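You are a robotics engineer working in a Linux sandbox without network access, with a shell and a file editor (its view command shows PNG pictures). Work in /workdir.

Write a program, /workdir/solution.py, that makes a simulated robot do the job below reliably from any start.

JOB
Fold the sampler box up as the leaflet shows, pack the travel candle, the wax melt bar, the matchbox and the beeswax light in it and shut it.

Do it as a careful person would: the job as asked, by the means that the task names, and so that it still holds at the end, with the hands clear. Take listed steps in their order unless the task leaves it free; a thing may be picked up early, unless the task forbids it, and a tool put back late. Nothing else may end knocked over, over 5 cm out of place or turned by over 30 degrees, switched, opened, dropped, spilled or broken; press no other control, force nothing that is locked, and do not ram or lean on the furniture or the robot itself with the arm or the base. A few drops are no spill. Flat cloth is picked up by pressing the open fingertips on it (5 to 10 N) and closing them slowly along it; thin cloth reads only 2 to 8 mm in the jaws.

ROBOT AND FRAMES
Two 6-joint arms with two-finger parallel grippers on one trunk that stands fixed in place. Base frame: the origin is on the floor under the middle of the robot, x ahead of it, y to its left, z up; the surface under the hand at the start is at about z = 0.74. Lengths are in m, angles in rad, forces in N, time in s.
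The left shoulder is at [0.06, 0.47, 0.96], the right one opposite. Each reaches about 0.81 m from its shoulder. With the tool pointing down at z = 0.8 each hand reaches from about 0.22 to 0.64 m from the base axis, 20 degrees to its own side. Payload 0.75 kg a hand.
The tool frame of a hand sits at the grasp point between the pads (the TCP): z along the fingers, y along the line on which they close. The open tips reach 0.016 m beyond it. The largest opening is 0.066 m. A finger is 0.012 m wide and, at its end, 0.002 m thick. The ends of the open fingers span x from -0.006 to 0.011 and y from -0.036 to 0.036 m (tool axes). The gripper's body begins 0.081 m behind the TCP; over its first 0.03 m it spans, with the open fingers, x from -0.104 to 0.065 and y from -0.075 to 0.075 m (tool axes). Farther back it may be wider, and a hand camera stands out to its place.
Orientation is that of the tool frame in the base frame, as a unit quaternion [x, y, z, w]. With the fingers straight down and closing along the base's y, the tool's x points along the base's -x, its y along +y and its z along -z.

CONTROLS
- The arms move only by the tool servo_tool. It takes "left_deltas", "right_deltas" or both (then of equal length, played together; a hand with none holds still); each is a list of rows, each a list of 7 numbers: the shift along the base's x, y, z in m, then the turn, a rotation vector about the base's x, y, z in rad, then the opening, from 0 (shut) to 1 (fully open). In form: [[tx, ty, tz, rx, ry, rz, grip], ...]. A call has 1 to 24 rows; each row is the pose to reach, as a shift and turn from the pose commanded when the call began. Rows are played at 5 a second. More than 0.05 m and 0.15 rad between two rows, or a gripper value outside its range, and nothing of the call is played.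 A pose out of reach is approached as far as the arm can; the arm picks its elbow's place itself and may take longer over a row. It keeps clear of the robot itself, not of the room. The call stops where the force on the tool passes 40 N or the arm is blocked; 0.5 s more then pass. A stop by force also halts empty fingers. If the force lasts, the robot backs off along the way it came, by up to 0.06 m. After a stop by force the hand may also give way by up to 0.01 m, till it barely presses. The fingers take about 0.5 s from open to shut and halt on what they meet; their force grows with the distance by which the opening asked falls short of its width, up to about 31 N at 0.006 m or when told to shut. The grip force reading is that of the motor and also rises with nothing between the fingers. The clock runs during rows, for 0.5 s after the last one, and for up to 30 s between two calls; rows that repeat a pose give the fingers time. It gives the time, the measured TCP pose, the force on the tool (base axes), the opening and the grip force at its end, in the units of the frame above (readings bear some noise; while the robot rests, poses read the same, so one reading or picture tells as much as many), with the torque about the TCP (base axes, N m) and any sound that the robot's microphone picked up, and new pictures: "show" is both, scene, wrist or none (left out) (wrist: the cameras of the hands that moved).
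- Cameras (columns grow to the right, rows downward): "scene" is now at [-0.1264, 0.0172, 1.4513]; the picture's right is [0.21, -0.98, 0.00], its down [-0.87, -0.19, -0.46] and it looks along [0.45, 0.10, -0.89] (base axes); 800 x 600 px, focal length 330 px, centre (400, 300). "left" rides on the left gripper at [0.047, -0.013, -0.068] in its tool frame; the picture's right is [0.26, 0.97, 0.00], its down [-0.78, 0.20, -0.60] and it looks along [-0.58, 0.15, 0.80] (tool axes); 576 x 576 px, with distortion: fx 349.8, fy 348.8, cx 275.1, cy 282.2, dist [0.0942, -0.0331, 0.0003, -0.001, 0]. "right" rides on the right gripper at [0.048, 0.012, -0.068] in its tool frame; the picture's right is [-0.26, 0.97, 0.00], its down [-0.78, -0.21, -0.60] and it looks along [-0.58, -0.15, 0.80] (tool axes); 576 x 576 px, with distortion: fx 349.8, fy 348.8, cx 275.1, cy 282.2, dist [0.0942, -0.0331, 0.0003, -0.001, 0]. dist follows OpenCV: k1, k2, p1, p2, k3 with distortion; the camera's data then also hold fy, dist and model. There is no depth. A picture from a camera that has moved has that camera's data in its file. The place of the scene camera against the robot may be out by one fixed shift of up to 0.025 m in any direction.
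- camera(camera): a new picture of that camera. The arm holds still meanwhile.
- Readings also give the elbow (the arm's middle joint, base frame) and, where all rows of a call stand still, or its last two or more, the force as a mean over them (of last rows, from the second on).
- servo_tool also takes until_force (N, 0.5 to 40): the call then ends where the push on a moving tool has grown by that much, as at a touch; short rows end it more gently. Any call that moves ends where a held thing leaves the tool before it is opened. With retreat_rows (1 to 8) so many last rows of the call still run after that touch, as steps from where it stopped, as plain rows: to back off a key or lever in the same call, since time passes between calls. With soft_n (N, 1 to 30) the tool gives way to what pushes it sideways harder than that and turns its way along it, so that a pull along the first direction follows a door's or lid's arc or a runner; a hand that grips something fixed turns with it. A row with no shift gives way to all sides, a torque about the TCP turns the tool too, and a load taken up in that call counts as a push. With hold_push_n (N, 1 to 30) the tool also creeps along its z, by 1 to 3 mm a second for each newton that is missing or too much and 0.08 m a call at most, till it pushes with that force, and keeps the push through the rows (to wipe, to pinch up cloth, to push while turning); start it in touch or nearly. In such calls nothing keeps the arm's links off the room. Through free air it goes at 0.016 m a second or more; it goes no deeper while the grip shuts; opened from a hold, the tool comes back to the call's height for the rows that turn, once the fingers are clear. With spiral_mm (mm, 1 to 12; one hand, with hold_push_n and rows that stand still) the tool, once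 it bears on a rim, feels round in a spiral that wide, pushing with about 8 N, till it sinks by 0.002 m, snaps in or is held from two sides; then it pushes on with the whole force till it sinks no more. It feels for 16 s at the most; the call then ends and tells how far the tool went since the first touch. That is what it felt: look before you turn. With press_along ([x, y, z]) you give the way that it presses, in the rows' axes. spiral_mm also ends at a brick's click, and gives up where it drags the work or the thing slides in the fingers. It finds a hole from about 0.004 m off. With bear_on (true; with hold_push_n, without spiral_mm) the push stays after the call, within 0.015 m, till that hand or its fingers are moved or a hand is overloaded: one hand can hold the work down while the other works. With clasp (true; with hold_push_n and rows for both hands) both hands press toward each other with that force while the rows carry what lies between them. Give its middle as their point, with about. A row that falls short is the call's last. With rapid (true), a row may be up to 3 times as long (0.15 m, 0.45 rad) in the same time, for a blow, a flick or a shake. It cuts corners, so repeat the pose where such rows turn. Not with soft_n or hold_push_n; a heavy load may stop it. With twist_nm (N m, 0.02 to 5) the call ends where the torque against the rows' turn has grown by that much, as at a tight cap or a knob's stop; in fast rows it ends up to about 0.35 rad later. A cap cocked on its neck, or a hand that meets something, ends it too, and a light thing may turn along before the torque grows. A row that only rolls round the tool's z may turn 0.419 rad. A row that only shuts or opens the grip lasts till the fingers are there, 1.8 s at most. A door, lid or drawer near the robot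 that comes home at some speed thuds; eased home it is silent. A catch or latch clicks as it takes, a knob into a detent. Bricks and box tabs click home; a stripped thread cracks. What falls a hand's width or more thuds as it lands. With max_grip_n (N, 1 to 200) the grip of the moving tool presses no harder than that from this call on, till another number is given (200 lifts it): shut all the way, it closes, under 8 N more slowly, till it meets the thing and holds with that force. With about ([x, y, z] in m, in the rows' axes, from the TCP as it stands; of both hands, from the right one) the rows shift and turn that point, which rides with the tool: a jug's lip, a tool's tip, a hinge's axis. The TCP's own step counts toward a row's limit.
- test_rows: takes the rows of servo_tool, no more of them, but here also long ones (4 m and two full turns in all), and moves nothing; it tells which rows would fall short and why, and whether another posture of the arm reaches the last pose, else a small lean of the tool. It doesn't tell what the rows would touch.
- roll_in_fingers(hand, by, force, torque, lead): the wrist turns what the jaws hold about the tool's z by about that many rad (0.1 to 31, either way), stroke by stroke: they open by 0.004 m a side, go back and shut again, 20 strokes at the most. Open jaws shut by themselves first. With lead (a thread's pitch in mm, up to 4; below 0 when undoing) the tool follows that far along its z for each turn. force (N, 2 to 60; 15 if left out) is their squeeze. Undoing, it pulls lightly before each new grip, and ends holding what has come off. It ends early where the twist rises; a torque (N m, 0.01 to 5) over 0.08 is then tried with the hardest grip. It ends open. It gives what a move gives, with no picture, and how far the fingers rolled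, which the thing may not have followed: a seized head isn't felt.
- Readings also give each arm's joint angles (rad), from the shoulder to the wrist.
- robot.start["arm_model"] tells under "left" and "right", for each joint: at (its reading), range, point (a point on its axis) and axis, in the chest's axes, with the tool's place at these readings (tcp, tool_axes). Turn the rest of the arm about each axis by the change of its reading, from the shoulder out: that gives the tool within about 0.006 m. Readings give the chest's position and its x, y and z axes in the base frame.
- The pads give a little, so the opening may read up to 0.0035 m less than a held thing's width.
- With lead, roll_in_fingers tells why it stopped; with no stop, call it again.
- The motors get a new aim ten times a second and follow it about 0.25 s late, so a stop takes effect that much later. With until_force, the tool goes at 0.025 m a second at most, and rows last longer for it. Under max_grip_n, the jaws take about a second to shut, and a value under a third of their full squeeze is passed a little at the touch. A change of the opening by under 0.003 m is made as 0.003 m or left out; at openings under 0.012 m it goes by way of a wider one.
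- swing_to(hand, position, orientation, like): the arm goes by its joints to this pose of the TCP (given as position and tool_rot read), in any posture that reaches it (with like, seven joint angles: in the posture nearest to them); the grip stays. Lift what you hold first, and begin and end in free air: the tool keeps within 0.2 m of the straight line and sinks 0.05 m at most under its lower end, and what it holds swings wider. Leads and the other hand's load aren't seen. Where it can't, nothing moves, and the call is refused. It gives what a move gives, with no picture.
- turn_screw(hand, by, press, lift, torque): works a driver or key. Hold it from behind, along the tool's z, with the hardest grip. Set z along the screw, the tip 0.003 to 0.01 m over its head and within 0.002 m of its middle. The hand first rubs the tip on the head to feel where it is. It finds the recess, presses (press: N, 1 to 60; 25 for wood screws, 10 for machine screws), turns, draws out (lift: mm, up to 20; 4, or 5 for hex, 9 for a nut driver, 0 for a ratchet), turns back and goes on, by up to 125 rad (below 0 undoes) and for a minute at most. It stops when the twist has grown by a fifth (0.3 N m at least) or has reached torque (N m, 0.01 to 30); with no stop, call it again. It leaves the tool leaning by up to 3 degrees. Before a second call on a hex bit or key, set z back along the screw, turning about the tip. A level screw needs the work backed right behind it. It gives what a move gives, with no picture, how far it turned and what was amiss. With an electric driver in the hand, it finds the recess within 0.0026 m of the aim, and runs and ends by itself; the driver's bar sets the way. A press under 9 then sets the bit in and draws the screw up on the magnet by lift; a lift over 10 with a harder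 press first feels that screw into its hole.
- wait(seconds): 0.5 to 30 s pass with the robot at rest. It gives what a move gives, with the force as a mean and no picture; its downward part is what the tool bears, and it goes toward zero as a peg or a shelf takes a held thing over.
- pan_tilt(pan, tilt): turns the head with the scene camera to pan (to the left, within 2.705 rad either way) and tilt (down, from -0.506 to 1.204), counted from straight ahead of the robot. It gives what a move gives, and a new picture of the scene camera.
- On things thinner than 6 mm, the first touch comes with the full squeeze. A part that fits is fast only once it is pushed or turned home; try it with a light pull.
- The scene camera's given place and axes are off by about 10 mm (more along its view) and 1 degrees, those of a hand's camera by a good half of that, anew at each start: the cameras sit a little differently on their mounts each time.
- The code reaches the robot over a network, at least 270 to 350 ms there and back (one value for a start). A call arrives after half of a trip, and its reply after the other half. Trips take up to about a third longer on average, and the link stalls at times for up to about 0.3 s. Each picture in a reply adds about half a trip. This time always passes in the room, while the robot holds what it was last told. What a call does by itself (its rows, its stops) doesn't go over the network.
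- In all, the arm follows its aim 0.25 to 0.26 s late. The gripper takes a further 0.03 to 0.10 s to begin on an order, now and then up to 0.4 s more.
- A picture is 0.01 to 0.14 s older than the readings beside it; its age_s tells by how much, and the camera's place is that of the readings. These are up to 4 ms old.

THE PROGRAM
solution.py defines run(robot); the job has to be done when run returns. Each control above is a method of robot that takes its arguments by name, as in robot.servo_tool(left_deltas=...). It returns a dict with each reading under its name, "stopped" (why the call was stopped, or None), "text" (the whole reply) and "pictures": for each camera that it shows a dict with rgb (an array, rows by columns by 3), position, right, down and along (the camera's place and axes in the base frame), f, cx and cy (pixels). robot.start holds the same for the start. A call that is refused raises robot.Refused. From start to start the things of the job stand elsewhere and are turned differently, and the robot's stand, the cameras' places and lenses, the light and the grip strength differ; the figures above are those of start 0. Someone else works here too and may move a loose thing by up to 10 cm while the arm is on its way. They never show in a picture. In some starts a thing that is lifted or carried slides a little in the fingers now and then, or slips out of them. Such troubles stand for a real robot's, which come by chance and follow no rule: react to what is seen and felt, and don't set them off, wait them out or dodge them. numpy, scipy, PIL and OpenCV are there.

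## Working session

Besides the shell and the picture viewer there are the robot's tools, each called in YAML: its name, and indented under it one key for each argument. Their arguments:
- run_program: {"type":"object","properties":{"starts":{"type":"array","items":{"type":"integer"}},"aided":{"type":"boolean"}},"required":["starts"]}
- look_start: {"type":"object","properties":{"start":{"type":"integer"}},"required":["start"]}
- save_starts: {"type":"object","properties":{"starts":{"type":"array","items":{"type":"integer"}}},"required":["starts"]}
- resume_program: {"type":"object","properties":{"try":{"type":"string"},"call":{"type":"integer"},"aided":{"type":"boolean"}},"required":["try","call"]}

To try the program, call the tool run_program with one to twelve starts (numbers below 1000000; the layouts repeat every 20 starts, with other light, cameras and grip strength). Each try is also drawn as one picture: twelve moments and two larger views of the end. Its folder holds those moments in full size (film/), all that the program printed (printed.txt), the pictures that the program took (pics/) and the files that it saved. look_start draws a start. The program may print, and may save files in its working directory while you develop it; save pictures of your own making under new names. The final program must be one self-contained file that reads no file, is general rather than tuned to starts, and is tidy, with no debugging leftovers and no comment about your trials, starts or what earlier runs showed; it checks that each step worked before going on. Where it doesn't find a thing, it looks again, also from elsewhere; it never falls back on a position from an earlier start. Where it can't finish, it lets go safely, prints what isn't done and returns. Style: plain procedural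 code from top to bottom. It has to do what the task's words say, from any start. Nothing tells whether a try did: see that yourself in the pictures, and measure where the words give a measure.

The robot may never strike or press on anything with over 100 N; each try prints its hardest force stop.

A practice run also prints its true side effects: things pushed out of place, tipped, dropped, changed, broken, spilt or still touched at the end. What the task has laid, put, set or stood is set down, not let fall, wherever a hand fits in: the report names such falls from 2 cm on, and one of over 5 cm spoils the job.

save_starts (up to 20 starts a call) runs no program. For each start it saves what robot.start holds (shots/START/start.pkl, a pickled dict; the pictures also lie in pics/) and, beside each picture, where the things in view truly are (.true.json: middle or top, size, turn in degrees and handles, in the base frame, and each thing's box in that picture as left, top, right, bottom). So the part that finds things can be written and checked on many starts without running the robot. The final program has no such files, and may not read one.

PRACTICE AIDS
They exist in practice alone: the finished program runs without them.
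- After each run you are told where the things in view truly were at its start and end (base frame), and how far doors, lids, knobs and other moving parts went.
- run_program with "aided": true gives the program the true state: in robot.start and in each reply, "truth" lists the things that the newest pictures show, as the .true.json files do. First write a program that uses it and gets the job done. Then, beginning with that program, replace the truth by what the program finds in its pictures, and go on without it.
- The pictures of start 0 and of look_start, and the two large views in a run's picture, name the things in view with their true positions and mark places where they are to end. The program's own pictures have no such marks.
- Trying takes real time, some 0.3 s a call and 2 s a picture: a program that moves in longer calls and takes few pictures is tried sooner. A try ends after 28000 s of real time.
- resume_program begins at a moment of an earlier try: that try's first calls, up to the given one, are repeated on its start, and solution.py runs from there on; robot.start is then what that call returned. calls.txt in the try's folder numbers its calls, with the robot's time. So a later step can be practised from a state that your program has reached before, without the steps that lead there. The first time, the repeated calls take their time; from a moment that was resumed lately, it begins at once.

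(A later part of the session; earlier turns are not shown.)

```bash
cd /workdir; sed -n 420,860p dev/main.py
```

```text
        "table": np.minimum(0.075 - np.hypot(red, blue), 0.4 * (0.25 - np.abs(bright + 0.05))) / 0.02,
        "wax melt bar": np.minimum(red - 0.07, blue - 0.14) / 0.06,
        "matchbox": np.minimum(red + 0.5 * np.minimum(blue, 0) - 0.3, 0.12 - blue) / 0.08,
        "travel candle": np.minimum(bright - 0.15, 2 * (0.28 - np.abs(red - blue))) / 0.08,
        "beeswax light": (-blue - 0.43 - np.maximum(0, -0.3 * bright)) / 0.06,
    }[name]
    return np.clip(margin, -1, 1) * (view["arm"] < 0.5) * (view["grey"] > 28)


def corrected(view, x):
    """A view turned about its tool and shifted."""
    pivot, R = view.get("tcp", view["p"]), rot(x[:3])
    return dict(view, p=pivot + x[3:6] + R @ (view["p"] - pivot), R=R @ view["R"])


def hand_view(hand):
    """A picture of a hand's camera, placed by the calibrated mount and pose."""
    view = make_view(call("camera", camera=hand)["pictures"][hand])
    given_p, given_R = S["given"][hand]
    if hand not in S["mount"]:
        mount, agree = fit_mount(dict(view, p=given_p, R=given_R), S["reply"][hand + "_width"])
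        if agree < 0.8:
            raise Failed(f"the {hand} camera does not show the fingertips clearly")
        S["mount"][hand] = mount
    R = view["R"] @ given_R.T
    p, R = true_pose(hand, inverse(hand, joints(hand), view["p"] - R @ given_p, R)[0])
    view.update(p=p + R @ S["mount"][hand][0], R=R @ S["mount"][hand][1], tcp=p)
    mark_arms(view, hand)
    add_tones(view, hand)
    return view


def scene_view():
    view = corrected(make_view(call("camera", camera="scene")["pictures"]["scene"]), S["scene"])
    mark_arms(view, "scene")
    add_tones(view, "scene")
    return view


# ---------------------------------------------------------------- the box

# The box frame lies on the table under the middle of the bottom: y points to the lid, z up.
CARD = 0.0028
SIDE_X, WALL_Y, EAR_Y, WALL_TOP, LID_Y, FLAP_Y, WING_X = 0.0864, 0.0815, 0.0782, 0.1308, 0.1306, 0.2835, 0.0821
SIDE_HEIGHT, WALL_WIDTH = 0.0496, 0.0068


def make_panels():
    """Each panel's parent, hinge point, hinge axis and outline in the flat blank (parents first)."""
    def mirrored(half):
        return half + [(-x, y) for x, y in half[::-1]]

    panels = {
        "bottom": (None, (0, 0), (1, 0), mirrored([(86.4, -81.5), (86.4, 81.5)])),
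        "front": ("bottom", (0, -81.5), (-1, 0), mirrored([(88.2, -130.8), (88.2, -85.5), (86.4, -81.5)])),
        "top": ("front", (0, -130.8), (-1, 0), mirrored([(86, -137.6), (88.2, -130.8)])),
        "inner": ("top", (0, -137.6), (-1, 0), mirrored([(30.1, -185.8), (32.1, -188.8), (63.3, -188.8), (65.3, -185.8),
                                                       (81.2, -185.8), (84.2, -137.6)])),
        "back": ("bottom", (0, 81.5), (1, 0), mirrored([(86.7, 81.5), (86.7, 130.6)])),
        "lid": ("back", (0, 130.6), (1, 0), mirrored([(82.1, 130.6), (82.1, 283.5)])),
        "flap": ("lid", (0, 283.5), (1, 0), mirrored([(77.8, 283.5), (65.7, 324.9)])),
    }
    for s in (1, -1):
        for name, parent, point, axis, outline in (
                ("side", "bottom", (86.4, 0), (0, -s), [(86.4, -78.2), (136, -78.2), (136, 78.2), (86.4, 78.2)]),
                ("front ear", ("side", s), (0, -78.2), (-1, 0), [(90.1, -139.4), (123.9, -139.4), (134.1, -119.4), (134.1, -78.2), (90.1, -78.2)]),
                ("back ear", ("side", s), (0, 78.2), (1, 0), [(90.1, 78.2), (134.1, 78.2), (134.1, 114.6), (124, 134.5), (90.1, 134.5)]),
                ("wing", "lid", (82.1, 0), (0, -s), [(82.1, 136), (90, 138.2), (96, 141.9), (106.8, 152.7), (115.8, 166.9), (123.3, 182.2),
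                                                     (123.3, 261.3), (82.1, 277.8)])):
            panels[name, s] = (parent, (s * point[0], point[1]), axis, [(s * x, y) for x, y in outline][::s])
    return {name: dict(parent=parent, point=np.r_[np.array(point) / 1000, CARD / 2], axis=np.r_[axis, 0.0], outline=np.array(outline) / 1000)
            for name, (parent, point, axis, outline) in panels.items()}


PANELS = make_panels()
NAMES = list(PANELS)
EARS = list(product(("front ear", "back ear"), (1, -1)))
LOCKED = {"front": 89.4, "top": 84.0, "inner": 95.5, ("side", 1): 89.0, ("side", -1): 89.0, ("front ear", 1): 89.6, ("front ear", -1): 89.6}


def make_edges():
    """Points along all panel edges: panel, the panel whose hinge the edge is (or -1), place, direction."""
    slots = [np.array([(s * 29.3, -78.2), (s * 29.3, -73.6), (s * 66.1, -73.6), (s * 66.1, -78.2)][::s]) / 1000 for s in (1, -1)]
    rows = []
    for index, name in enumerate(NAMES):
        hinges = [k for k, other in enumerate(NAMES) if k and (other == name or PANELS[other]["parent"] == name)]
        for outline in [PANELS[name]["outline"]] + (slots if name == "bottom" else []):
            for a, b in zip(outline, np.roll(outline, -1, 0)):
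                n = max(1, int(np.linalg.norm(b - a) / 0.003))
                for k in range(n):
                    point = a + (b - a) * (k + 0.5) / n
                    on = [h for h in hinges if abs(np.cross(PANELS[NAMES[h]]["axis"], np.r_[point, 0] - PANELS[NAMES[h]]["point"])[2]) < 2e-4]
                    rows.append((index, on[0] if on else -1, *point, CARD / 2, *unit(b - a), 0))
    rows = np.array(rows)
    return rows[:, 0].astype(int), rows[:, 1].astype(int), rows[:, 2:5], rows[:, 5:8]


EDGES = make_edges()


def box_frame():
    x, y, yaw = S["box"]
    return np.array([x, y, TABLE]), rot([0, 0, yaw])


def fold(angles):
    """Rotation and shift of every panel from the flat blank into the base frame."""
    origin, axes = box_frame()
    frames = {None: (axes, origin)}
    for name, panel in PANELS.items():
        R, t = frames[panel["parent"]]
        step = rot(panel["axis"] * np.radians(angles.get(name, 0.0)))
        frames[name] = (R @ step, t + R @ (panel["point"] - step @ panel["point"]))
    return np.array([frames[name][0] for name in NAMES]), np.array([frames[name][1] for name in NAMES])


def hidden(eye, points, own, frames):
    """Which points lie behind another panel."""
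    covered = np.zeros(len(points), bool)
    for index, name in enumerate(NAMES):
        a, b = (eye - frames[1][index]) @ frames[0][index], (points - frames[1][index]) @ frames[0][index]
        face = CARD if a[2] > CARD / 2 else 0.0
        k = (face - a[2]) / (b[:, 2] - a[2] + 1e-12)
        hit = a[:2] + k[:, None] * (b[:, :2] - a[:2])
        outline = cv2.convexHull(PANELS[name]["outline"].astype(np.float32))[:, 0]
        sides = unit(np.roll(outline, -1, 0) - outline)
        depth = (sides[:, 0] * (hit[:, 1:] - outline[:, 1]) - sides[:, 1] * (hit[:, :1] - outline[:, 0])).min(1)
        covered |= (own != index) & (k > 0) & (np.abs(b[:, 2] - face) > 0.001) & (k < 1) & (depth > -0.001)
    return covered


def visible_edges(view, angles, panels=None):
    """The edges that a view should show. The fluted cut faces, which run along y in the blank, count as dark lines."""
    panel, hinge, flat, along = [part if panels is None else part[np.isin(EDGES[0], panels)] for part in EDGES]
    frames = fold(angles)
    outward = np.cross(along, UP)
    sight = np.einsum("nij,ni->nj", frames[0][panel], view["p"] - frames[1][panel]) - flat
    distance, face = np.linalg.norm(sight, axis=1), np.sign(sight[:, 2])
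    bend = np.where(hinge < 0, 0.0, np.array([angles.get(name, 0.0) for name in NAMES])[hinge])
    width = (hinge < 0) * (sight * outward).sum(1) / distance ** 2 * CARD * view["focal"][0]
    cut, fluted, broad = width > 0.8, np.abs(along[:, 1]) > 0.6, np.abs(sight[:, 2]) > 0.1 * distance
    line = cut & fluted & (width > 2.5)
    inset = np.where(face > 0, np.tan(np.radians(np.clip(bend, 0, 110)) / 2), 0)
    depth = np.where(line, 0, np.where(cut & ~fluted, -face, face))
    flat = flat + (UP * depth[:, None] - outward * inset[:, None]) * CARD / 2
    outward = np.where(cut[:, None], -face[:, None] * UP, outward)
    points, along, outward = [np.einsum("nij,nj->ni", frames[0][panel], part) for part in (flat, along, outward)]
    points = points + frames[1][panel]
    pixels, normal = normals(view, points, along, outward)
    keep = ((hinge < 0) | (bend > 25)) & (broad | cut) & np.all((pixels > 4) & (pixels < np.array(view["grey"].shape[::-1]) - 5), 1)
    keep &= ((points - view["p"]) @ view["R"][:, 2] > 0.02) & (sample(view["arm"], pixels, 1.0) < 0.5)
    keep[keep] = ~hidden(view["p"], points[keep], panel[keep], frames)
    edges = dict(panel=panel, flat=flat, pixel=pixels, normal=normal, crease=hinge >= 0, dark=cut & fluted, line=line * width)
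    return {key: value[keep] for key, value in edges.items()}


def edge_score(view, edges, offsets):
    """How much the picture looks like each edge, at some offsets across it."""
    normal, width = edges["normal"][:, None], edges["line"][:, None, None]
    pixels = edges["pixel"][:, None] + normal * offsets[:, None]
    step = sample(view["light"], pixels - normal, 4.5) - sample(view["light"], pixels + normal, 4.5)
    warm = sample(view["warm"], pixels - 2 * normal)
    score = np.where(edges["dark"][:, None], step, np.abs(step)) + 1.35 * np.maximum(warm - sample(view["warm"], pixels + 2 * normal), 0)
    run = normal[..., ::-1] * [1, -1] * width
    middle, *sides = [np.mean([sample(view["light"], pixels + across * normal + k * run, 4.5) for k in (-0.6, -0.3, 0, 0.3, 0.6)], 0)
                      for across in (0, 0.5 * width + 1, -0.5 * width - 1)]
    ridge = 0.7 * np.minimum(*sides) + 0.3 * np.maximum(*sides) - middle
    score = np.where(width[..., 0] > 0, ridge * (sample(view["warm"], pixels) > 0.12), score * (warm > 0.18))
    return score * (sample(view["arm"], pixels + normal, 1.0) < 0.5)


# How far a view may be out before and after its camera is set right: turns about x, y and z, then shifts along them.
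LOOSE, TIGHT = (0.06, 0.06, 0.08, 0.025, 0.025, 0.012), (0.01, 0.01, 0.04, 0.01, 0.01, 0.004)


def fit_box(view, known, free, start, slack, reaches, panels=None):
    """Fit the view's pose and some hinge angles (free gives how far each may be out) to the card's edges.

    Returns the view's correction (turn about the tool, shift), the angles, each panel's edge points (found, expected) and a merit."""
    prior = np.r_[slack, list(free.values())]
    floor = np.r_[[-np.inf] * 6, [-known.get(name, 0.0) - 60 * (name in EARS) for name in free]]

    def unpack(x):
        return corrected(view, x), {**known, **{name: known.get(name, 0.0) + change for name, change in zip(free, x[6:])}}

    x = np.maximum(np.r_[start[:6], np.zeros(len(free))], floor)
    for reach in reaches:
        edges = visible_edges(*unpack(x), panels)
        panel, normal = edges["panel"], edges["normal"]
        if len(panel) < 12:
            return x, dict(known), np.zeros((len(NAMES), 2)), -np.inf
        offsets = np.arange(-reach - 1, reach + 1.1, 0.5)
        offset, height = peak(edge_score(view, edges, offsets), offsets, reach)
        found = edges["pixel"] + normal * offset[:, None]
        weight = np.clip((height - 0.05) / 0.15, 0, 1) * np.where(edges["crease"], 0.4, 1.0)

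        def misfit(x):
            moved, angles = unpack(x)
            R, t = fold(angles)
            return ((project(moved, np.einsum("nij,nj->ni", R[panel], edges["flat"]) + t[panel]) - found) * normal).sum(1)

        error = misfit(x)
        slopes = np.stack([(misfit(x + d) - error) / 0.01 for d in np.diag(prior) * 0.01], 1)
        for _ in range(4):
            w, jac = weight / (1 + (error / (0.3 * reach)) ** 2) / (0.6 * reach) ** 2, slopes.copy()
            for _ in range(4):
                step = np.linalg.solve(jac.T @ (jac * w[:, None]) + np.eye(len(x)), jac.T @ (w * error) + x / prior)
                jac[:, (x <= floor + 0.2) & (x - prior * step < floor)] = 0
            x = np.maximum(x - prior * step, floor)
            error = misfit(x)
    hit = (weight > 0) & (np.abs(error) < 1.2 + 0.15 * edges["line"])
    counts = np.stack([np.bincount(panel, use * np.where(edges["crease"], 0.3, 1.0), len(NAMES)) for use in (hit, hit | ~edges["crease"])], 1)
    return x, unpack(x)[1], counts, counts.sum(0) @ [1.5, -0.5] - 0.25 * ((x / prior)[6:] ** 2).sum()


def family(names):
    """Indices of these panels and of all that hang on them."""
    found = []
    for index, name in enumerate(NAMES):
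        if name in names or (index and NAMES.index(PANELS[name]["parent"]) in found):
            found.append(index)
    return found


def prism(outline, bottom, top):
    return np.array([(*point, z) for point in outline for z in (bottom, top)])


def panel_corners(angles):
    return [prism(PANELS[name]["outline"], 0, CARD) @ R.T + t for name, R, t in zip(NAMES, *fold(angles))]


def agreement(view, card, angles, panels):
    """How well some panels explain the picture: their edges, and the card's colour in their silhouette."""
    edges = visible_edges(view, angles, panels)
    found = np.clip((edge_score(view, edges, np.arange(-2.0, 2.1)).max(1, initial=0) - 0.05) / 0.15, 0, 1)
    covered = np.zeros(card.shape, np.uint8)
    for corners in panel_corners(angles):
        if ((corners - view["p"]) @ view["R"][:, 2]).min() > 0.02:
            cv2.fillConvexPoly(covered, cv2.convexHull(np.round(4 * project(view, corners) - 6).astype(np.int32)), 1, shift=4)
    return ((found - 0.3) * np.where(edges["crease"], 0.4, 1.0)).sum() + 0.15 * card[covered > 0].sum()


def scan_angles(view, angles, unknown):
    """The angles of some hinges, each within a range, that explain the picture best."""
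    card = cv2.resize(likeness(view, "box").astype(np.float32), None, fx=0.25, fy=0.25, interpolation=cv2.INTER_AREA)
    angles = dict(angles)
    chains = [[name for name in unknown if NAMES.index(name) in family([root])] for root in unknown]
    for chain in [chain for chain in chains if not any(set(chain) < set(other) for other in chains)]:
        def vote(trial):
            return agreement(view, card, {**angles, **dict(zip(chain, trial))}, family(chain))

        step = (2.0, 5.0, 9.0)[len(chain) - 1]
        trials = sorted(product(*[np.arange(unknown[name][0], unknown[name][1] + 0.1, step) for name in chain]), key=vote)[-4:]
        while step > 2:
            step /= 2
            trials = [max(trial + step * np.array(list(product((-1, 0, 1), repeat=len(chain)))), key=vote) for trial in trials]
        angles.update(zip(chain, max(trials, key=vote)))
    return angles


def share_found(counts):
    return counts[:, 0].sum() / max(counts[:, 1].sum(), 30)


def merit(fit):
    return fit[3]


def best_fit(view, angles, loose, first, panels=None):
    """The best of several fits that begin at different places."""
    if first:
        return fit_box(view, angles, {}, np.zeros(6), LOOSE, (40, 30, 30, 22, 22, 15, 10, 6, 4, 3, 2))
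    fits = {}
    for dx, dy in product((0, -0.01, 0.01), repeat=2):
        x = fit_box(view, angles, {}, np.r_[0, 0, 0, dx, dy, 0], TIGHT, (24, 16, 10, 6), panels)[0]
        if all(np.linalg.norm(x[3:] - other) > 0.001 for other in fits):
            fits[tuple(x[3:])] = fit = fit_box(view, angles, loose, x, TIGHT, (8, 5, 3, 2), panels)
            if share_found(fit[2]) > 0.96:
                break
    return max(fits.values(), key=merit)


def read_box(hand, view, unknown=None, first=False):
    """Correct the box's place and angles and the hand's pose from a view; tells whether it shows them well enough.

    Unknown gives the range to search for hinges that may stand anywhere; the others that have been bent are roughly known."""
    unknown = unknown or {}
    bent = [name for name, angle in S["angles"].items() if abs(angle) > 3 and not (S["locked"] and name in LOCKED)]
    loose = {name: 8.0 if name in unknown else 1.5 for name in NAMES if name in unknown or name in bent}
    fits = [best_fit(view, S["angles"], loose, first)]
    if unknown and share_found(fits[0][2]) < 0.96:
        x, angles = best_fit(view, S["angles"], loose, first, np.setdiff1d(range(len(NAMES)), family(unknown)))[:2]
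        for guess in (corrected(view, x), view):
            fits.append(best_fit(view, scan_angles(guess, angles, unknown), loose, first))
            if share_found(max(fits, key=merit)[2]) > 0.88:
                break
    x, angles, counts, _ = max(fits, key=merit)
    if share_found(counts) < (0.8 if first else 0.6) or any(counts[family([name]), 0].sum() < 8 for name in unknown):
        return False
    twist, move_by = x[:3] * [1, 1, 0], x[3:6] * UP
    S["box"] = np.r_[view["tcp"][:2] + rot(-x[2] * UP)[:2, :2] @ (S["box"][:2] - view["tcp"][:2] - x[3:5]), S["box"][2] - x[2]]
    S["angles"], S["shift"][hand], S["twist"][hand] = angles, S["shift"][hand] + move_by, rot(twist) @ S["twist"][hand]
    return True


# ---------------------------------------------------------------- finding things

def ring(corners, radius):
    angles = 2 * np.pi * (np.arange(corners) + 0.5) / corners
    return radius * np.c_[np.cos(angles), np.sin(angles)]


# Shape is the part that shows the colour; grips are the ways to close the fingers, as turn from its x axis and width.
ITEMS = {
    "wax melt bar": dict(shape=prism(ring(4, 2 ** 0.5) * [0.0375, 0.021], 0, 0.019), radius=0.043, period=180, grips=[(90, 0.042)]),
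    "matchbox": dict(shape=prism(ring(4, 2 ** 0.5) * [0.0265, 0.018], 0, 0.017), radius=0.032, period=180, grips=[(90, 0.036), (0, 0.053)]),
    "travel candle": dict(shape=prism(ring(16, 0.0235), 0.021, 0.021), radius=0.027, period=1, grips=[(a, 0.054) for a in range(0, 180, 15)]),
    "beeswax light": dict(shape=prism(ring(6, 0.023), 0, 0.018), radius=0.023, period=60, grips=[(a, 0.040) for a in (0, 60, 120)]),
}


def shadow(view, parts, place):
    """Where convex parts, standing at a place (x, y, turn), hide the table's plane from a camera."""
    outlines = []
    for part in parts:
        points = part @ rot(place[2] * UP).T + [*place[:2], TABLE] - view["p"]
        outlines.append((view["p"] + points * ((TABLE - view["p"][2]) / np.minimum(points[:, 2:], -0.02)))[:, :2])
    return outlines


def paint(outlines, centre, half, step):
    image = np.zeros((2 * half + 1,) * 2, np.uint8)
    for outline in outlines:
        corners = np.round(16 * ((outline - centre[:2]) / step + half)).astype(np.int32)[:, ::-1]
        cv2.fillConvexPoly(image, cv2.convexHull(np.ascontiguousarray(corners)), 1, shift=4)
    return image


def locate(view, name, parts, guess, reach, turns, step):
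    """The place near a guess at which a shape matches a colour best, and how well (1 at most)."""
    size = int(max(np.abs(outline - guess[:2]).max() for a in turns for outline in shadow(view, parts, guess + a * UP)) / step) + 7
    margin = int(reach / step)
    flat, best = flatten(view, likeness(view, name), guess, size + margin, step), (-1.0, guess)
    for angle in turns:
        inside = paint(shadow(view, parts, guess + angle * UP), guess, size, step)
        border = cv2.dilate(inside, np.ones((3, 3)), iterations=5) - inside
        votes = cv2.matchTemplate(flat, (0.6 * inside / inside.sum() - 0.4 * border / border.sum()).astype(np.float32), cv2.TM_CCORR)
        at = np.unravel_index(votes.argmax(), votes.shape)
        best = max(best, (votes[at], guess + np.r_[(np.array(at) - margin) * step, angle]), key=lambda entry: entry[0])
    return best[1], best[0]


def find_item(view, name, guess, reach):
    """An item's place and turn in a picture, or None."""
    item = ITEMS[name]
    place = locate(view, name, [item["shape"]], guess, reach, np.radians(np.arange(0, item["period"], 30)), 0.003)[0]
    for turns in (np.arange(0, item["period"], 12), np.arange(-9, 10, 3) if item["period"] > 1 else [0]):
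        place, score = locate(view, name, [item["shape"]], place, 0.012, np.radians(turns), 0.0012)
    return place if score > 0.5 else None


def box_parts():
    """The panels as they are folded, in the box frame."""
    origin, axes = box_frame()
    return [(corners - origin) @ axes for corners in panel_corners(S["angles"])]


def find_box(view, guess, reach, turn_by):
    """The box's place and turn in a picture, and how well it matches."""
    parts = box_parts()
    place = locate(view, "box", parts, guess, reach, np.radians(np.arange(-turn_by, turn_by + 1, 4)), 0.006)[0]
    return locate(view, "box", parts, place, 0.02, np.radians(np.arange(-3, 3.1, 1)), 0.0025)


def look(hand, unknown=None, first=False):
    """Read the box with a hand's camera, searching the picture where it is not as expected; tells whether it was seen."""
    view, before = hand_view(hand), S["box"]
    if read_box(hand, view, unknown, first):
        return True
    S["box"] = find_box(view, before, 0.12, 16)[0]
    if read_box(hand, view, unknown, first):
        return True
    S["box"] = before
    return False


def calibrate(sights):
    """Find the joints' offsets and the blank's place from tool poses (box frame) that the cameras showed at some joint readings."""
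    def misfit(x):
        S["box"], S["offset"] = x[:3], dict(zip(HANDS, x[3:].reshape(2, 6)))
        origin, axes = box_frame()
        errors = [S["offset"][hand] / (0.03, 0.015, 0.025, 0.06, 0.04, 0.03) for hand in HANDS]
        errors += [(true_pose(hand, arm["at"])[0] - arm["tcp"]) / 0.005 for hand, arm in S["arm"].items()]
        for hand, q, p, R in sights:
            p1, R1 = true_pose(hand, q)
            errors += [rotvec(R1 @ (axes @ R).T) / 0.007, (p1 - origin - axes @ p) / 0.0015]
        return np.concatenate(errors)

    S["shift"], S["twist"] = dict.fromkeys(HANDS, np.zeros(3)), dict.fromkeys(HANDS, np.eye(3))
    misfit(least_squares(misfit, np.r_[S["box"], np.zeros(12)], loss="soft_l1", f_scale=1.5, x_scale=0.01).x)


# Maps of the table have square cells about a point ahead of the robot.
MAP_CENTRE, MAP_HALF, MAP_STEP = np.array([0.5, 0.0]), 170, 0.004


def on_map(layer, points):
    cells = np.clip(np.round((np.asarray(points)[..., :2] - MAP_CENTRE) / MAP_STEP).astype(int) + MAP_HALF, 0, 2 * MAP_HALF)
    return layer[cells[..., 0], cells[..., 1]]


def footprint(parts, places):
    """A map of what convex parts cover at some places."""
    return paint([(part @ rot(place[2] * UP).T)[:, :2] + place[:2] for place in places for part in parts], MAP_CENTRE, MAP_HALF, MAP_STEP)


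def clearance(blocked):
    """A map of the distance to the nearest blocked cell."""
    return MAP_STEP * cv2.distanceTransform((blocked == 0).astype(np.uint8), cv2.DIST_L2, 5)


def map_room(view):
    """A map of the distance to the table's edges and to everything on it that has no part in the job."""
    ours = footprint(box_parts(), [S["box"]])
    for name, place in S["items"].items():
        ours |= footprint([ring(12, ITEMS[name]["radius"] + 0.012) @ np.eye(2, 3)], [place])
    bare = (flatten(view, likeness(view, "table"), MAP_CENTRE, MAP_HALF, MAP_STEP) > 0).astype(np.uint8)
    bare = cv2.morphologyEx(bare | cv2.dilate(ours, np.ones((5, 5))), cv2.MORPH_CLOSE, np.ones((3, 3)))
    return clearance(1 - bare)


# ---------------------------------------------------------------- moves in the box frame

X, Y = np.array([1.0, 0.0, 0.0]), np.array([0.0, 1.0, 0.0])


def slant(toward_x, toward_y, camera_side):
    """Tool orientation with the fingers pointing down, leaning by so many degrees toward x and y."""
    return tool([np.tan(np.radians(toward_x)), np.tan(np.radians(toward_y)), -1], camera_side)
```

```bash
cd /workdir; sed -n 860,1230p dev/main.py
```

```text
def lean(heading, degrees):
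    """Tool orientation with both fingertips level, leaning toward a heading (degrees from x) and the camera on the other side."""
    way = np.array([np.cos(np.radians(heading)), np.sin(np.radians(heading)), 0])
    return tool(polar(way, degrees - 90), -way)


def tip_corners(opening):
    half = opening * OPENING / 2
    return np.array([(x, s * y, 0.016) for x in (-0.002, 0.0079) for y in (half, half + 0.0021) for s in (1, -1)])


def at(point, R, opening=0.0, lead=None):
    """Tool pose with the fingertips over a point of the box frame and their lowest corner at its height.

    With lead, the low corner that lies farthest that way takes the place of the tips' middle."""
    corners = tip_corners(opening) @ R.T
    offset = corners.mean(0) if lead is None else corners[(corners @ (lead - UP)).argmax()].copy()
    offset[2] = corners[:, 2].min()
    origin, axes = box_frame()
    return origin + axes @ (point - offset), axes @ R


def frame(name, angles):
    """A panel's rotation and shift into the base frame once some hinges are turned."""
    return [part[NAMES.index(name)] for part in fold({**S["angles"], **angles})]


def spot(name, point, angles):
    """Where a point of the flat blank lies in the box frame once some hinges are turned."""
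    (origin, axes), (R, t) = box_frame(), frame(name, angles)
    return (R @ point + t - origin) @ axes


def outward(name):
    """The way from a panel's hinge to its free edge in the flat blank."""
    return np.cross(UP, PANELS[name]["axis"])


def polar(out, degrees):
    a = np.radians(degrees)
    return out * np.cos(a) + UP * np.sin(a)


def swing(hand, a, b):
    """Poses on the straight way from a to b, with the wrist rolling the way that its range allows."""
    def upright(z):
        return rot(np.cross(-UP, z) / np.sinc(np.arccos(min(1.0, -z[2])) / np.pi))

    def heading(p, R):
        inward = bearing(p - shoulder(hand)) + np.pi
        return inward + wrap(bearing(upright(R[:, 2]).T @ R[:, 0]) - inward)

    first, last, path = heading(*a), heading(*b), []
    n = 1 + int(max(np.linalg.norm(b[0] - a[0]) / 0.03, np.hypot(last - first, np.linalg.norm(b[1][:, 2] - a[1][:, 2])) / 0.12))
    for k in np.arange(1, n + 1) / n:
        R = upright(unit(a[1][:, 2] + k * (b[1][:, 2] - a[1][:, 2]))) @ rot((first + k * (last - first) - np.pi) * UP) @ DOWN
        path.append((a[0] + k * (b[0] - a[0]), R))
    return path


def travel(hand, where, opening=None, height=0.11):
    """Go to a pose by way of a height that clears the card."""
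    start = goal(hand)
    over_start, over_end = [(np.r_[p[:2], max(p[2], TABLE + height)], R) for p, R in (start, where[:2])]
    rise = between(start, over_start) if over_start[0][2] - start[0][2] > 1e-3 else []
    rest = swing(hand, over_start, over_end) + (between(over_end, where) if over_end[0][2] - where[0][2] > 1e-3 else [])
    drive({hand: rise + [point + (S["grip"][hand] if opening is None else opening,) for point in rest]})


def push(hand, stroke, **options):
    """Play poses, each with the force (box frame) that the hand is to exert there; a holding hand pushes back."""
    axes = box_frame()[1]
    paths = {hand: [pushing(hand, where, axes @ force) for where, force in stroke]}
    for other, (held, down) in S["holding"].items():
        paths[other] = []
        for where, force in stroke:
            back = -0.65 * axes @ (force * [1, 1, 0])
            paths[other].append(pushing(other, held, back - down * UP, np.cross(where[0] - held[0], back) * UP))
    drive(paths, touch=True, **options)


def watch(hand, point, R, unknown=None, opening=1.0, height=0.11):
    """Look at the box with the fingertips at a point of its frame, and from farther back where it is not seen."""
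    before = S["box"]
    for back in (0.0, 0.04, 0.02):
        travel(hand, at(point - back * R[:, 2], R), opening, height)
        if look(hand, unknown):
            break
    else:
        raise Failed("the box is not seen")
    if np.linalg.norm(S["box"][:2] - before[:2]) > 0.03:
        raise Failed("the box has moved")


def hold(hand, point, R, force=14.0, opening=1.0):
    """Press a flat panel on the table with the fingertips."""
    watch(hand, point + 0.08 * UP, R, opening=opening)
    settle(hand, at(point + 0.004 * UP, R, opening))
    push(hand, [(at(point, R, opening), 0 * UP), (at(point, R, opening), -force * UP)])
    S["holding"] = {hand: (at(point, R, opening), force)}


def let_go(way=0.04 * UP):
    """Lift the holding hand off the card and draw it away (box frame)."""
    holding, S["holding"] = S["holding"], {}
    for hand in holding:
        p, R = pose(hand)
        drive({hand: [(p, R), (p + 0.02 * UP, R), (p + box_frame()[1] @ way, R)]})


def withdraw(hand, way):
    """Take the push off a hand and draw it away (box frame)."""
    p, R = pose(hand)
    push(hand, [((p + box_frame()[1] @ way * share, R), 0 * UP) for share in (0, 0.4, 1)])
    anchor(hand, S["side"][hand])


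def pad(point, R, opening, out):
    """Tool pose with the low corner of the outer finger's pad at a point of the box frame."""
    way = np.sign(R[:, 1] @ out) * R[:, 1]
    corner = R @ [0.0079 if R[2, 0] < 0 else -0.002, 0, 0.016] + way * opening * OPENING / 2
    origin, axes = box_frame()
    return origin + axes @ (point - corner), axes @ R, opening


def pry(hand, name, edge, R, end, over=20.0, narrow=0.5, squeeze=6.5, stride=0.005):
    """Crease flat card: press a fingertip against a panel's cut edge and carry the edge up briskly by friction.

    End gives the angles that the hinges are to reach."""
    out, start = outward(name), {hinge: S["angles"].get(hinge, 0.0) for hinge in end}
    height = spot(name, edge, {})[2]

    def tip(share, gap=0.0, above=0.0):
        angles = {hinge: start[hinge] + share * (end[hinge] - start[hinge]) for hinge in end}
        slope = sum(angles.values())
        turned = np.interp(slope, (12, 50), (0, over))
        bite = np.interp(slope, (55, 90), (np.clip(height, 0, 0.008), 0.016))
        point = spot(name, edge, angles) - bite * polar(out, 82 + turned) + gap * out + above * UP
        where = pad(point, turn(PANELS[name]["axis"], turned) @ R, np.interp(slope, (40, 70), (1, narrow)), out)
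        return where, -np.interp(slope, (32, 70), (squeeze, 2)) * out

    down = 6 * UP * (height < 0.008)
    travel(hand, tip(0, 0.007, 0.02)[0][:2], 1, 0.11)
    settle(hand, tip(0, 0.007, 0.004)[0][:2])
    stroke = [(tip(0, 0.007)[0], 0 * UP)]
    stroke += [(tip(0, gap)[0], -share * squeeze * out - down) for gap, share in ((0.007, 0), (0.004, 0.2), (0, 0.6), (0, 1))]
    push(hand, stroke)
    if down.any():
        p, R1 = pose(hand)
        error = (p + tip_corners(1) @ R1.T)[:, 2].min() - TABLE
        S["shift"][hand] = S["shift"][hand] - min(error, 0.004) * (error > -0.0045) * UP
    length = np.linalg.norm(spot(name, edge, end) - spot(name, edge, {}))
    ways = np.r_[0.004, 0.012, np.arange(0.02, length, stride), length]
    push(hand, [(tip(0)[0], -squeeze * out - 0.4 * down)] + [tip(way / length) for way in ways])
    withdraw(hand, 0.05 * UP + 0.015 * out)


def sweep(hand, name, edge, R, end, press=2.0, dwell=6.0):
    """Push a lifted panel over with the shut fingers and keep it there till the crease has set."""
    out, start = outward(name), S["angles"][name]
    face = 111.5 - np.degrees(np.arctan2(-R[:, 2] @ out, -R[2, 2]))

    def tip(angle, gap=0.0):
        point = spot(name, edge, {name: angle}) - np.interp(angle, (60, 100), (0.016, 0.01)) * polar(out, max(angle, face)) + gap * out
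        return at(np.r_[point[:2], max(point[2], 0.002)], R, 0, -out)

    travel(hand, tip(start, 0.012), 0, 0.08)
    settle(hand, tip(start, 0.005), 0.002)
    stroke = [(tip(angle), 1.5 * k * polar(out, angle + 90)) for k, angle in zip(np.linspace(0, 1, 12), np.linspace(start, end, 12))]
    push(hand, stroke + [(tip(end), stroke[-1][1] - k * press * UP) for k in (0.3, 0.6, 1)])
    call("wait", seconds=dwell)
    push(hand, [(tip(end), 0 * UP), (tip(end - 15), 0 * UP)])
    withdraw(hand, 0.06 * polar(out, 55))


def swing_ear(hand, name, end):
    """Take an ear of a raised side between the fingers and turn it inward about its hinge."""
    s, start = name[1], S["angles"].get(name, 0.0)
    along, rest = -1 if name[0] == "front ear" else 1, S["angles"]["side", s]

    def grip(angle, wall=89.0, height=0.0):
        (R, t), (R1, _) = [frame(name, {name: turned, ("side", s): wall}) for turned in (angle, max(angle, -15))]
        return R @ [s * (0.126 + height), along * (EAR_Y + 0.04), CARD / 2] + t, tool(-s * R1[:, 0], along * R1[:, 1])

    travel(hand, grip(start, rest, 0.035), 0.4, 0.085)
    settle(hand, grip(start, rest, 0.03), 0.0015)
    stroke, start = [grip(start, rest, 0.015), grip(start, rest)], max(start, -15)
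    drive({hand: stroke + [grip(start, rest), grip(start, rest) + (0,), grip(start), grip(start)]}, touch=True, max_grip_n=10)
    push(hand, [(grip(angle), 0 * UP) for angle in np.linspace(start, end, 21)])
    call("wait", seconds=3)
    back = 0.6 * end - 2
    push(hand, [(grip(angle), 0 * UP) for angle in np.linspace(end, back, 6)])
    drive({hand: [grip(back) + (0.3,)] * 3 + [grip(back, height=z) for z in (0.025, 0.05)]}, max_grip_n=200)


def way_to(target):
    """The shift and turn from the box's place to another."""
    return np.r_[target[:2] - S["box"][:2], wrap(target[2] - S["box"][2])]


def shares(change):
    return np.linspace(0, 1, 3 + int(np.abs(change * [1, 1, 0.2]).max() / 0.012))[1:]


def drag(contacts, target):
    """Slide the blank to a place on the table under the fingertips of both hands, given as point, orientation and force."""
    held = {}
    for hand, (point, R, force) in contacts.items():
        watch(hand, point + 0.09 * UP, R)
        settle(hand, at(point + 0.004 * UP, R, 1), 0.002)
        held[hand] = at(point, R, 1)
        push(hand, [(held[hand], -share * force * UP) for share in (0, 1, 1)])
    first, start, sent = np.array([pose(hand)[0] for hand in HANDS]), S["box"], np.zeros(3)

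    def moved(p, R, change):
        middle, turned = start * [1, 1, 0], rot(change[2] * UP)
        return middle + change * [1, 1, 0] + turned @ (p - middle), turned @ R

    for _ in range(3):
        change = way_to(target)
        drive({hand: [pushing(hand, moved(*held[hand], sent + share * change), -contacts[hand][2] * UP) for share in shares(change)]
               for hand in HANDS}, touch=True)
        sent, now = sent + change, np.array([pose(hand)[0] for hand in HANDS])
        yaw = wrap(bearing(now[1] - now[0]) - bearing(first[1] - first[0]))
        S["box"] = np.r_[now.mean(0)[:2] - rot(yaw * UP)[:2, :2] @ (first.mean(0)[:2] - start[:2]), start[2] + yaw]
        if np.abs(way_to(target) * [1, 1, 0.2]).max() < 0.004:
            break
    drive({hand: [(p + z * UP, R) for z in (0, 0.03, 0.06)] for hand, (p, R) in zip(HANDS, map(pose, HANDS))})


def raise_front(hand):
    """Push the lifted strip upright with the shut fingers and fold its end over the ears; the tips stay on one spot of it."""
    front, bent = angle_of("front"), angle_of("top") + angle_of("inner")

    def behind(front, bent, reach=0.03, gap=0.002):
        top = min(0.84 * bent, 90)
        point = spot("inner", np.array([0, -0.1376 - reach, -gap]), {"front": front, "top": top, "inner": bent - top})
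        return pad(np.r_[point[:2], max(point[2], 0.012)], slant(0, np.interp(front + bent, (90, 180), (50, 15)), S["near"] * X), 0, -Y)

    travel(hand, behind(front, bent, 0.055, 0.032)[:2], 0)
    settle(hand, behind(front, bent, 0.04, 0.026)[:2], 0.002)
    stroke = [(behind(front, bent, 0.03, 0.018), 0 * UP)]
    for share in np.linspace(0, 1, 8):
        angles = front + share * (86 - front), bent + min(8, 40 * share)
        stroke.append((behind(*angles, gap=max(0.002, 0.01 - 0.03 * share)), polar(-Y, sum(angles) + 90)))
    keys = np.array([(86, bent + 8, 1, 0), (84, max(45, bent + 8), 1, 0.5), (74, 75, 0.5, 1.5), (64, 102, 0, 2), (86, 108, 1, 2), (87, 126, 0.5, 2.5)])
    for front, bent, inward, down in np.vstack([np.linspace(a, b, 5)[1:] for a, b in zip(keys, keys[1:])]):
        stroke.append((behind(front, bent), inward * Y - down * UP))
    push(hand, stroke)
    call("wait", seconds=3)
    withdraw(hand, mm(0, -20, 60))
    S["angles"].update(front=52.0, top=50.0, inner=24.0)


def roll(hand):
    """Hold the front wall up with one finger and bring the inner wall down against the ears with the other."""
    start = S["angles"]["front"]

    def behind(front, gap=0.0):
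        return pad(spot("front", np.array([0, 0.012 - WALL_TOP, -gap]), {"front": front}), slant(0, 50, S["near"] * X), 1, -Y)

    def astride(lean_by, y, z):
        angle = np.radians(lean_by)
        width = (y + 0.083) / np.cos(angle) if lean_by >= 0 else (y + 0.083) * np.cos(angle) + (z - 0.051) * np.sin(angle)
        return pad(np.array([0, y, z]), slant(0, lean_by, S["near"] * X), max(0, width / OPENING), Y)

    def go(keys, force, **options):
        push(hand, [(astride(lean_by, y / 1000, z / 1000), force) for lean_by, y, z in keys], **options)

    travel(hand, behind(start, 0.015)[:2], 1)
    settle(hand, behind(start, 0.008)[:2], 0.002)
    push(hand, [(behind(front), k * Y) for k, front in zip(np.linspace(0, 1, 7), np.linspace(start, 87, 7))])
    go([(43, -46, 74), (36, -45, 65), (28, -44, 59), (20, -43, 53)], 0.5 * Y - UP)
    go([(12, -43, 47), (5, -44, 41)], 0.5 * Y - 2 * UP)
    go([(0, -46, 36), (-3, -49, 31)], 0.5 * Y - 3 * UP)
    let_go(mm(0, 60, 90))
    go([(-4, -51, 27), (-5, -54, 23), (-6, -57, 20), (-6, -60, 17)], -2 * UP)
    go([(-6, -64, 16), (-6, -68, 15)], -0.5 * UP)
    go([(-6, -72, 15), (-5, -80, 15)] + [(-5, -83, 15)] * 6, 0 * UP)
    go([(-2, -83, 13), (2, -83, 11), (2, -83, 11)], -6 * UP)
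    go([(2, -83, 11)] * 5, -8 * UP, max_grip_n=5)
    p, R = pose(hand)
    push(hand, [((p, R, opening), 0 * UP) for opening in (0.2, 0.3, 0.5, 0.75, 1, 1)], max_grip_n=200)
    withdraw(hand, 0.08 * UP)
    S["angles"].update(LOCKED)


def seat(hand):
    """Press the rolled wall down so that its tabs are fully home."""
    R = slant(0, 0, -Y)
    travel(hand, at(mm(0, -76, 70), R), 0)
    settle(hand, at(mm(0, -76, 58), R))
    push(hand, [(at(mm(0, -76, 52), R), -force * UP) for force in (0, 4, 8, 12, 12, 12)])
    withdraw(hand, 0.04 * UP)


def fork(name, point, angles, camera_side, back=0.0):
    """Tool pose with a point of a panel between the pads and the fingers pointing at its hinge."""
    (R, t), out = frame(name, angles), outward(name)
    return R @ (point + back * out + CARD / 2 * UP) + t, tool(-R @ out, box_frame()[1] @ camera_side)


def clamp(hand, name, point, camera_side, tilt=0.0, force=0.0):
    """Grip a standing wall from above, leaning along it, and bear down on it."""
    p, R = fork(name, point, {}, camera_side)
    R = turn(R[:, 1], tilt) @ R
    travel(hand, (p + 0.045 * UP, R), 0.5)
    settle(hand, (p + 0.036 * UP, R), 0.0015)
    drive({hand: [(p + z * UP, R) for z in (0.02, 0.01, 0)]})
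    shut_fingers(hand, 22)
    if force:
        push(hand, [((p, R), -share * force * UP) for share in (0, 0.5, 1)])
        S["holding"] = {hand: ((p, R), force)}


def unclamp(hand):
    S["holding"] = {}
    p, R = pose(hand)
    drive({hand: [(p, R)] + [(p, R, 0.45)] * 3 + [(p + z * R[:, 2] / R[2, 2], R) for z in (0.02, 0.045)]}, max_grip_n=200)


def carry(hand, name, point, camera_side, target):
    """Grip a standing wall from above and slide the box to a place on the table."""
    clamp(hand, name, point, camera_side)
    start, change, path = S["box"], way_to(target), []
    for share in shares(change):
        S["box"] = start + share * change
        path.append(fork(name, point, {}, camera_side))
    drive({hand: path})
    unclamp(hand)


def lift_lid(hand, end=66.0):
    """Take the lid by its flap and bend the back wall up, pulling so that the lid stays straight."""
    start, flap = S["angles"].get("back", 0.0), S["angles"]["flap"]

    def grip(angle, back=0.0):
        angles = {"back": angle, "flap": flap}
        return fork("flap", np.array([0, 0.308, 0]), angles, S["near"] * X, back)

    travel(hand, grip(start, 0.04), 0.5)
    settle(hand, grip(start, 0.034), 0.0015)
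    drive({hand: [grip(start, 0.02), grip(start, 0.01), grip(start)]})
    shut_fingers(hand, 15)
    push(hand, [(grip(angle), min(2.5, angle / 2) * polar(Y, angle)) for angle in np.linspace(start, end, 14)])
    call("wait", seconds=3)
    rest = 0.5 * end
    push(hand, [(grip(angle), 0 * UP) for angle in np.linspace(end, rest, 6)])
    drive({hand: [grip(rest) + (0.5,)] * 3 + [grip(rest, 0.025), grip(rest, 0.05)]}, max_grip_n=200)


def lid_tip(angle, gap=0.0):
    """Pose of the shut fingers behind the lid's end, for the sum of the back wall's and the lid's angles."""
    angles = {"back": min(angle, 89.0), "lid": max(angle - 89.0, 0.0)}
    R = slant(0, np.interp(angle, (70, 160), (-55, -38)), Y)
    face = 110.0 - np.degrees(np.arctan2(-R[1, 2], -R[2, 2]))
    point = spot("lid", np.array([0, FLAP_Y, 0]), angles) - np.interp(angle, (120, 170), (0.035, 0.045)) * polar(Y, max(angle, face)) + gap * Y
    return at(point, R, 0, -Y)


# ---------------------------------------------------------------- the things to pack

# Where each thing goes: how far from the box's middle away from the robot and to its left.
SLOTS = {"wax melt bar": (0.031, -0.031), "matchbox": (-0.042, 0.033), "travel candle": (-0.042, -0.024), "beeswax light": (0.040, 0.029)}
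GRASP_Z, CARRY_Z = 0.021, 0.081


def side_of(hand):
    return 1 if hand == "left" else -1
```

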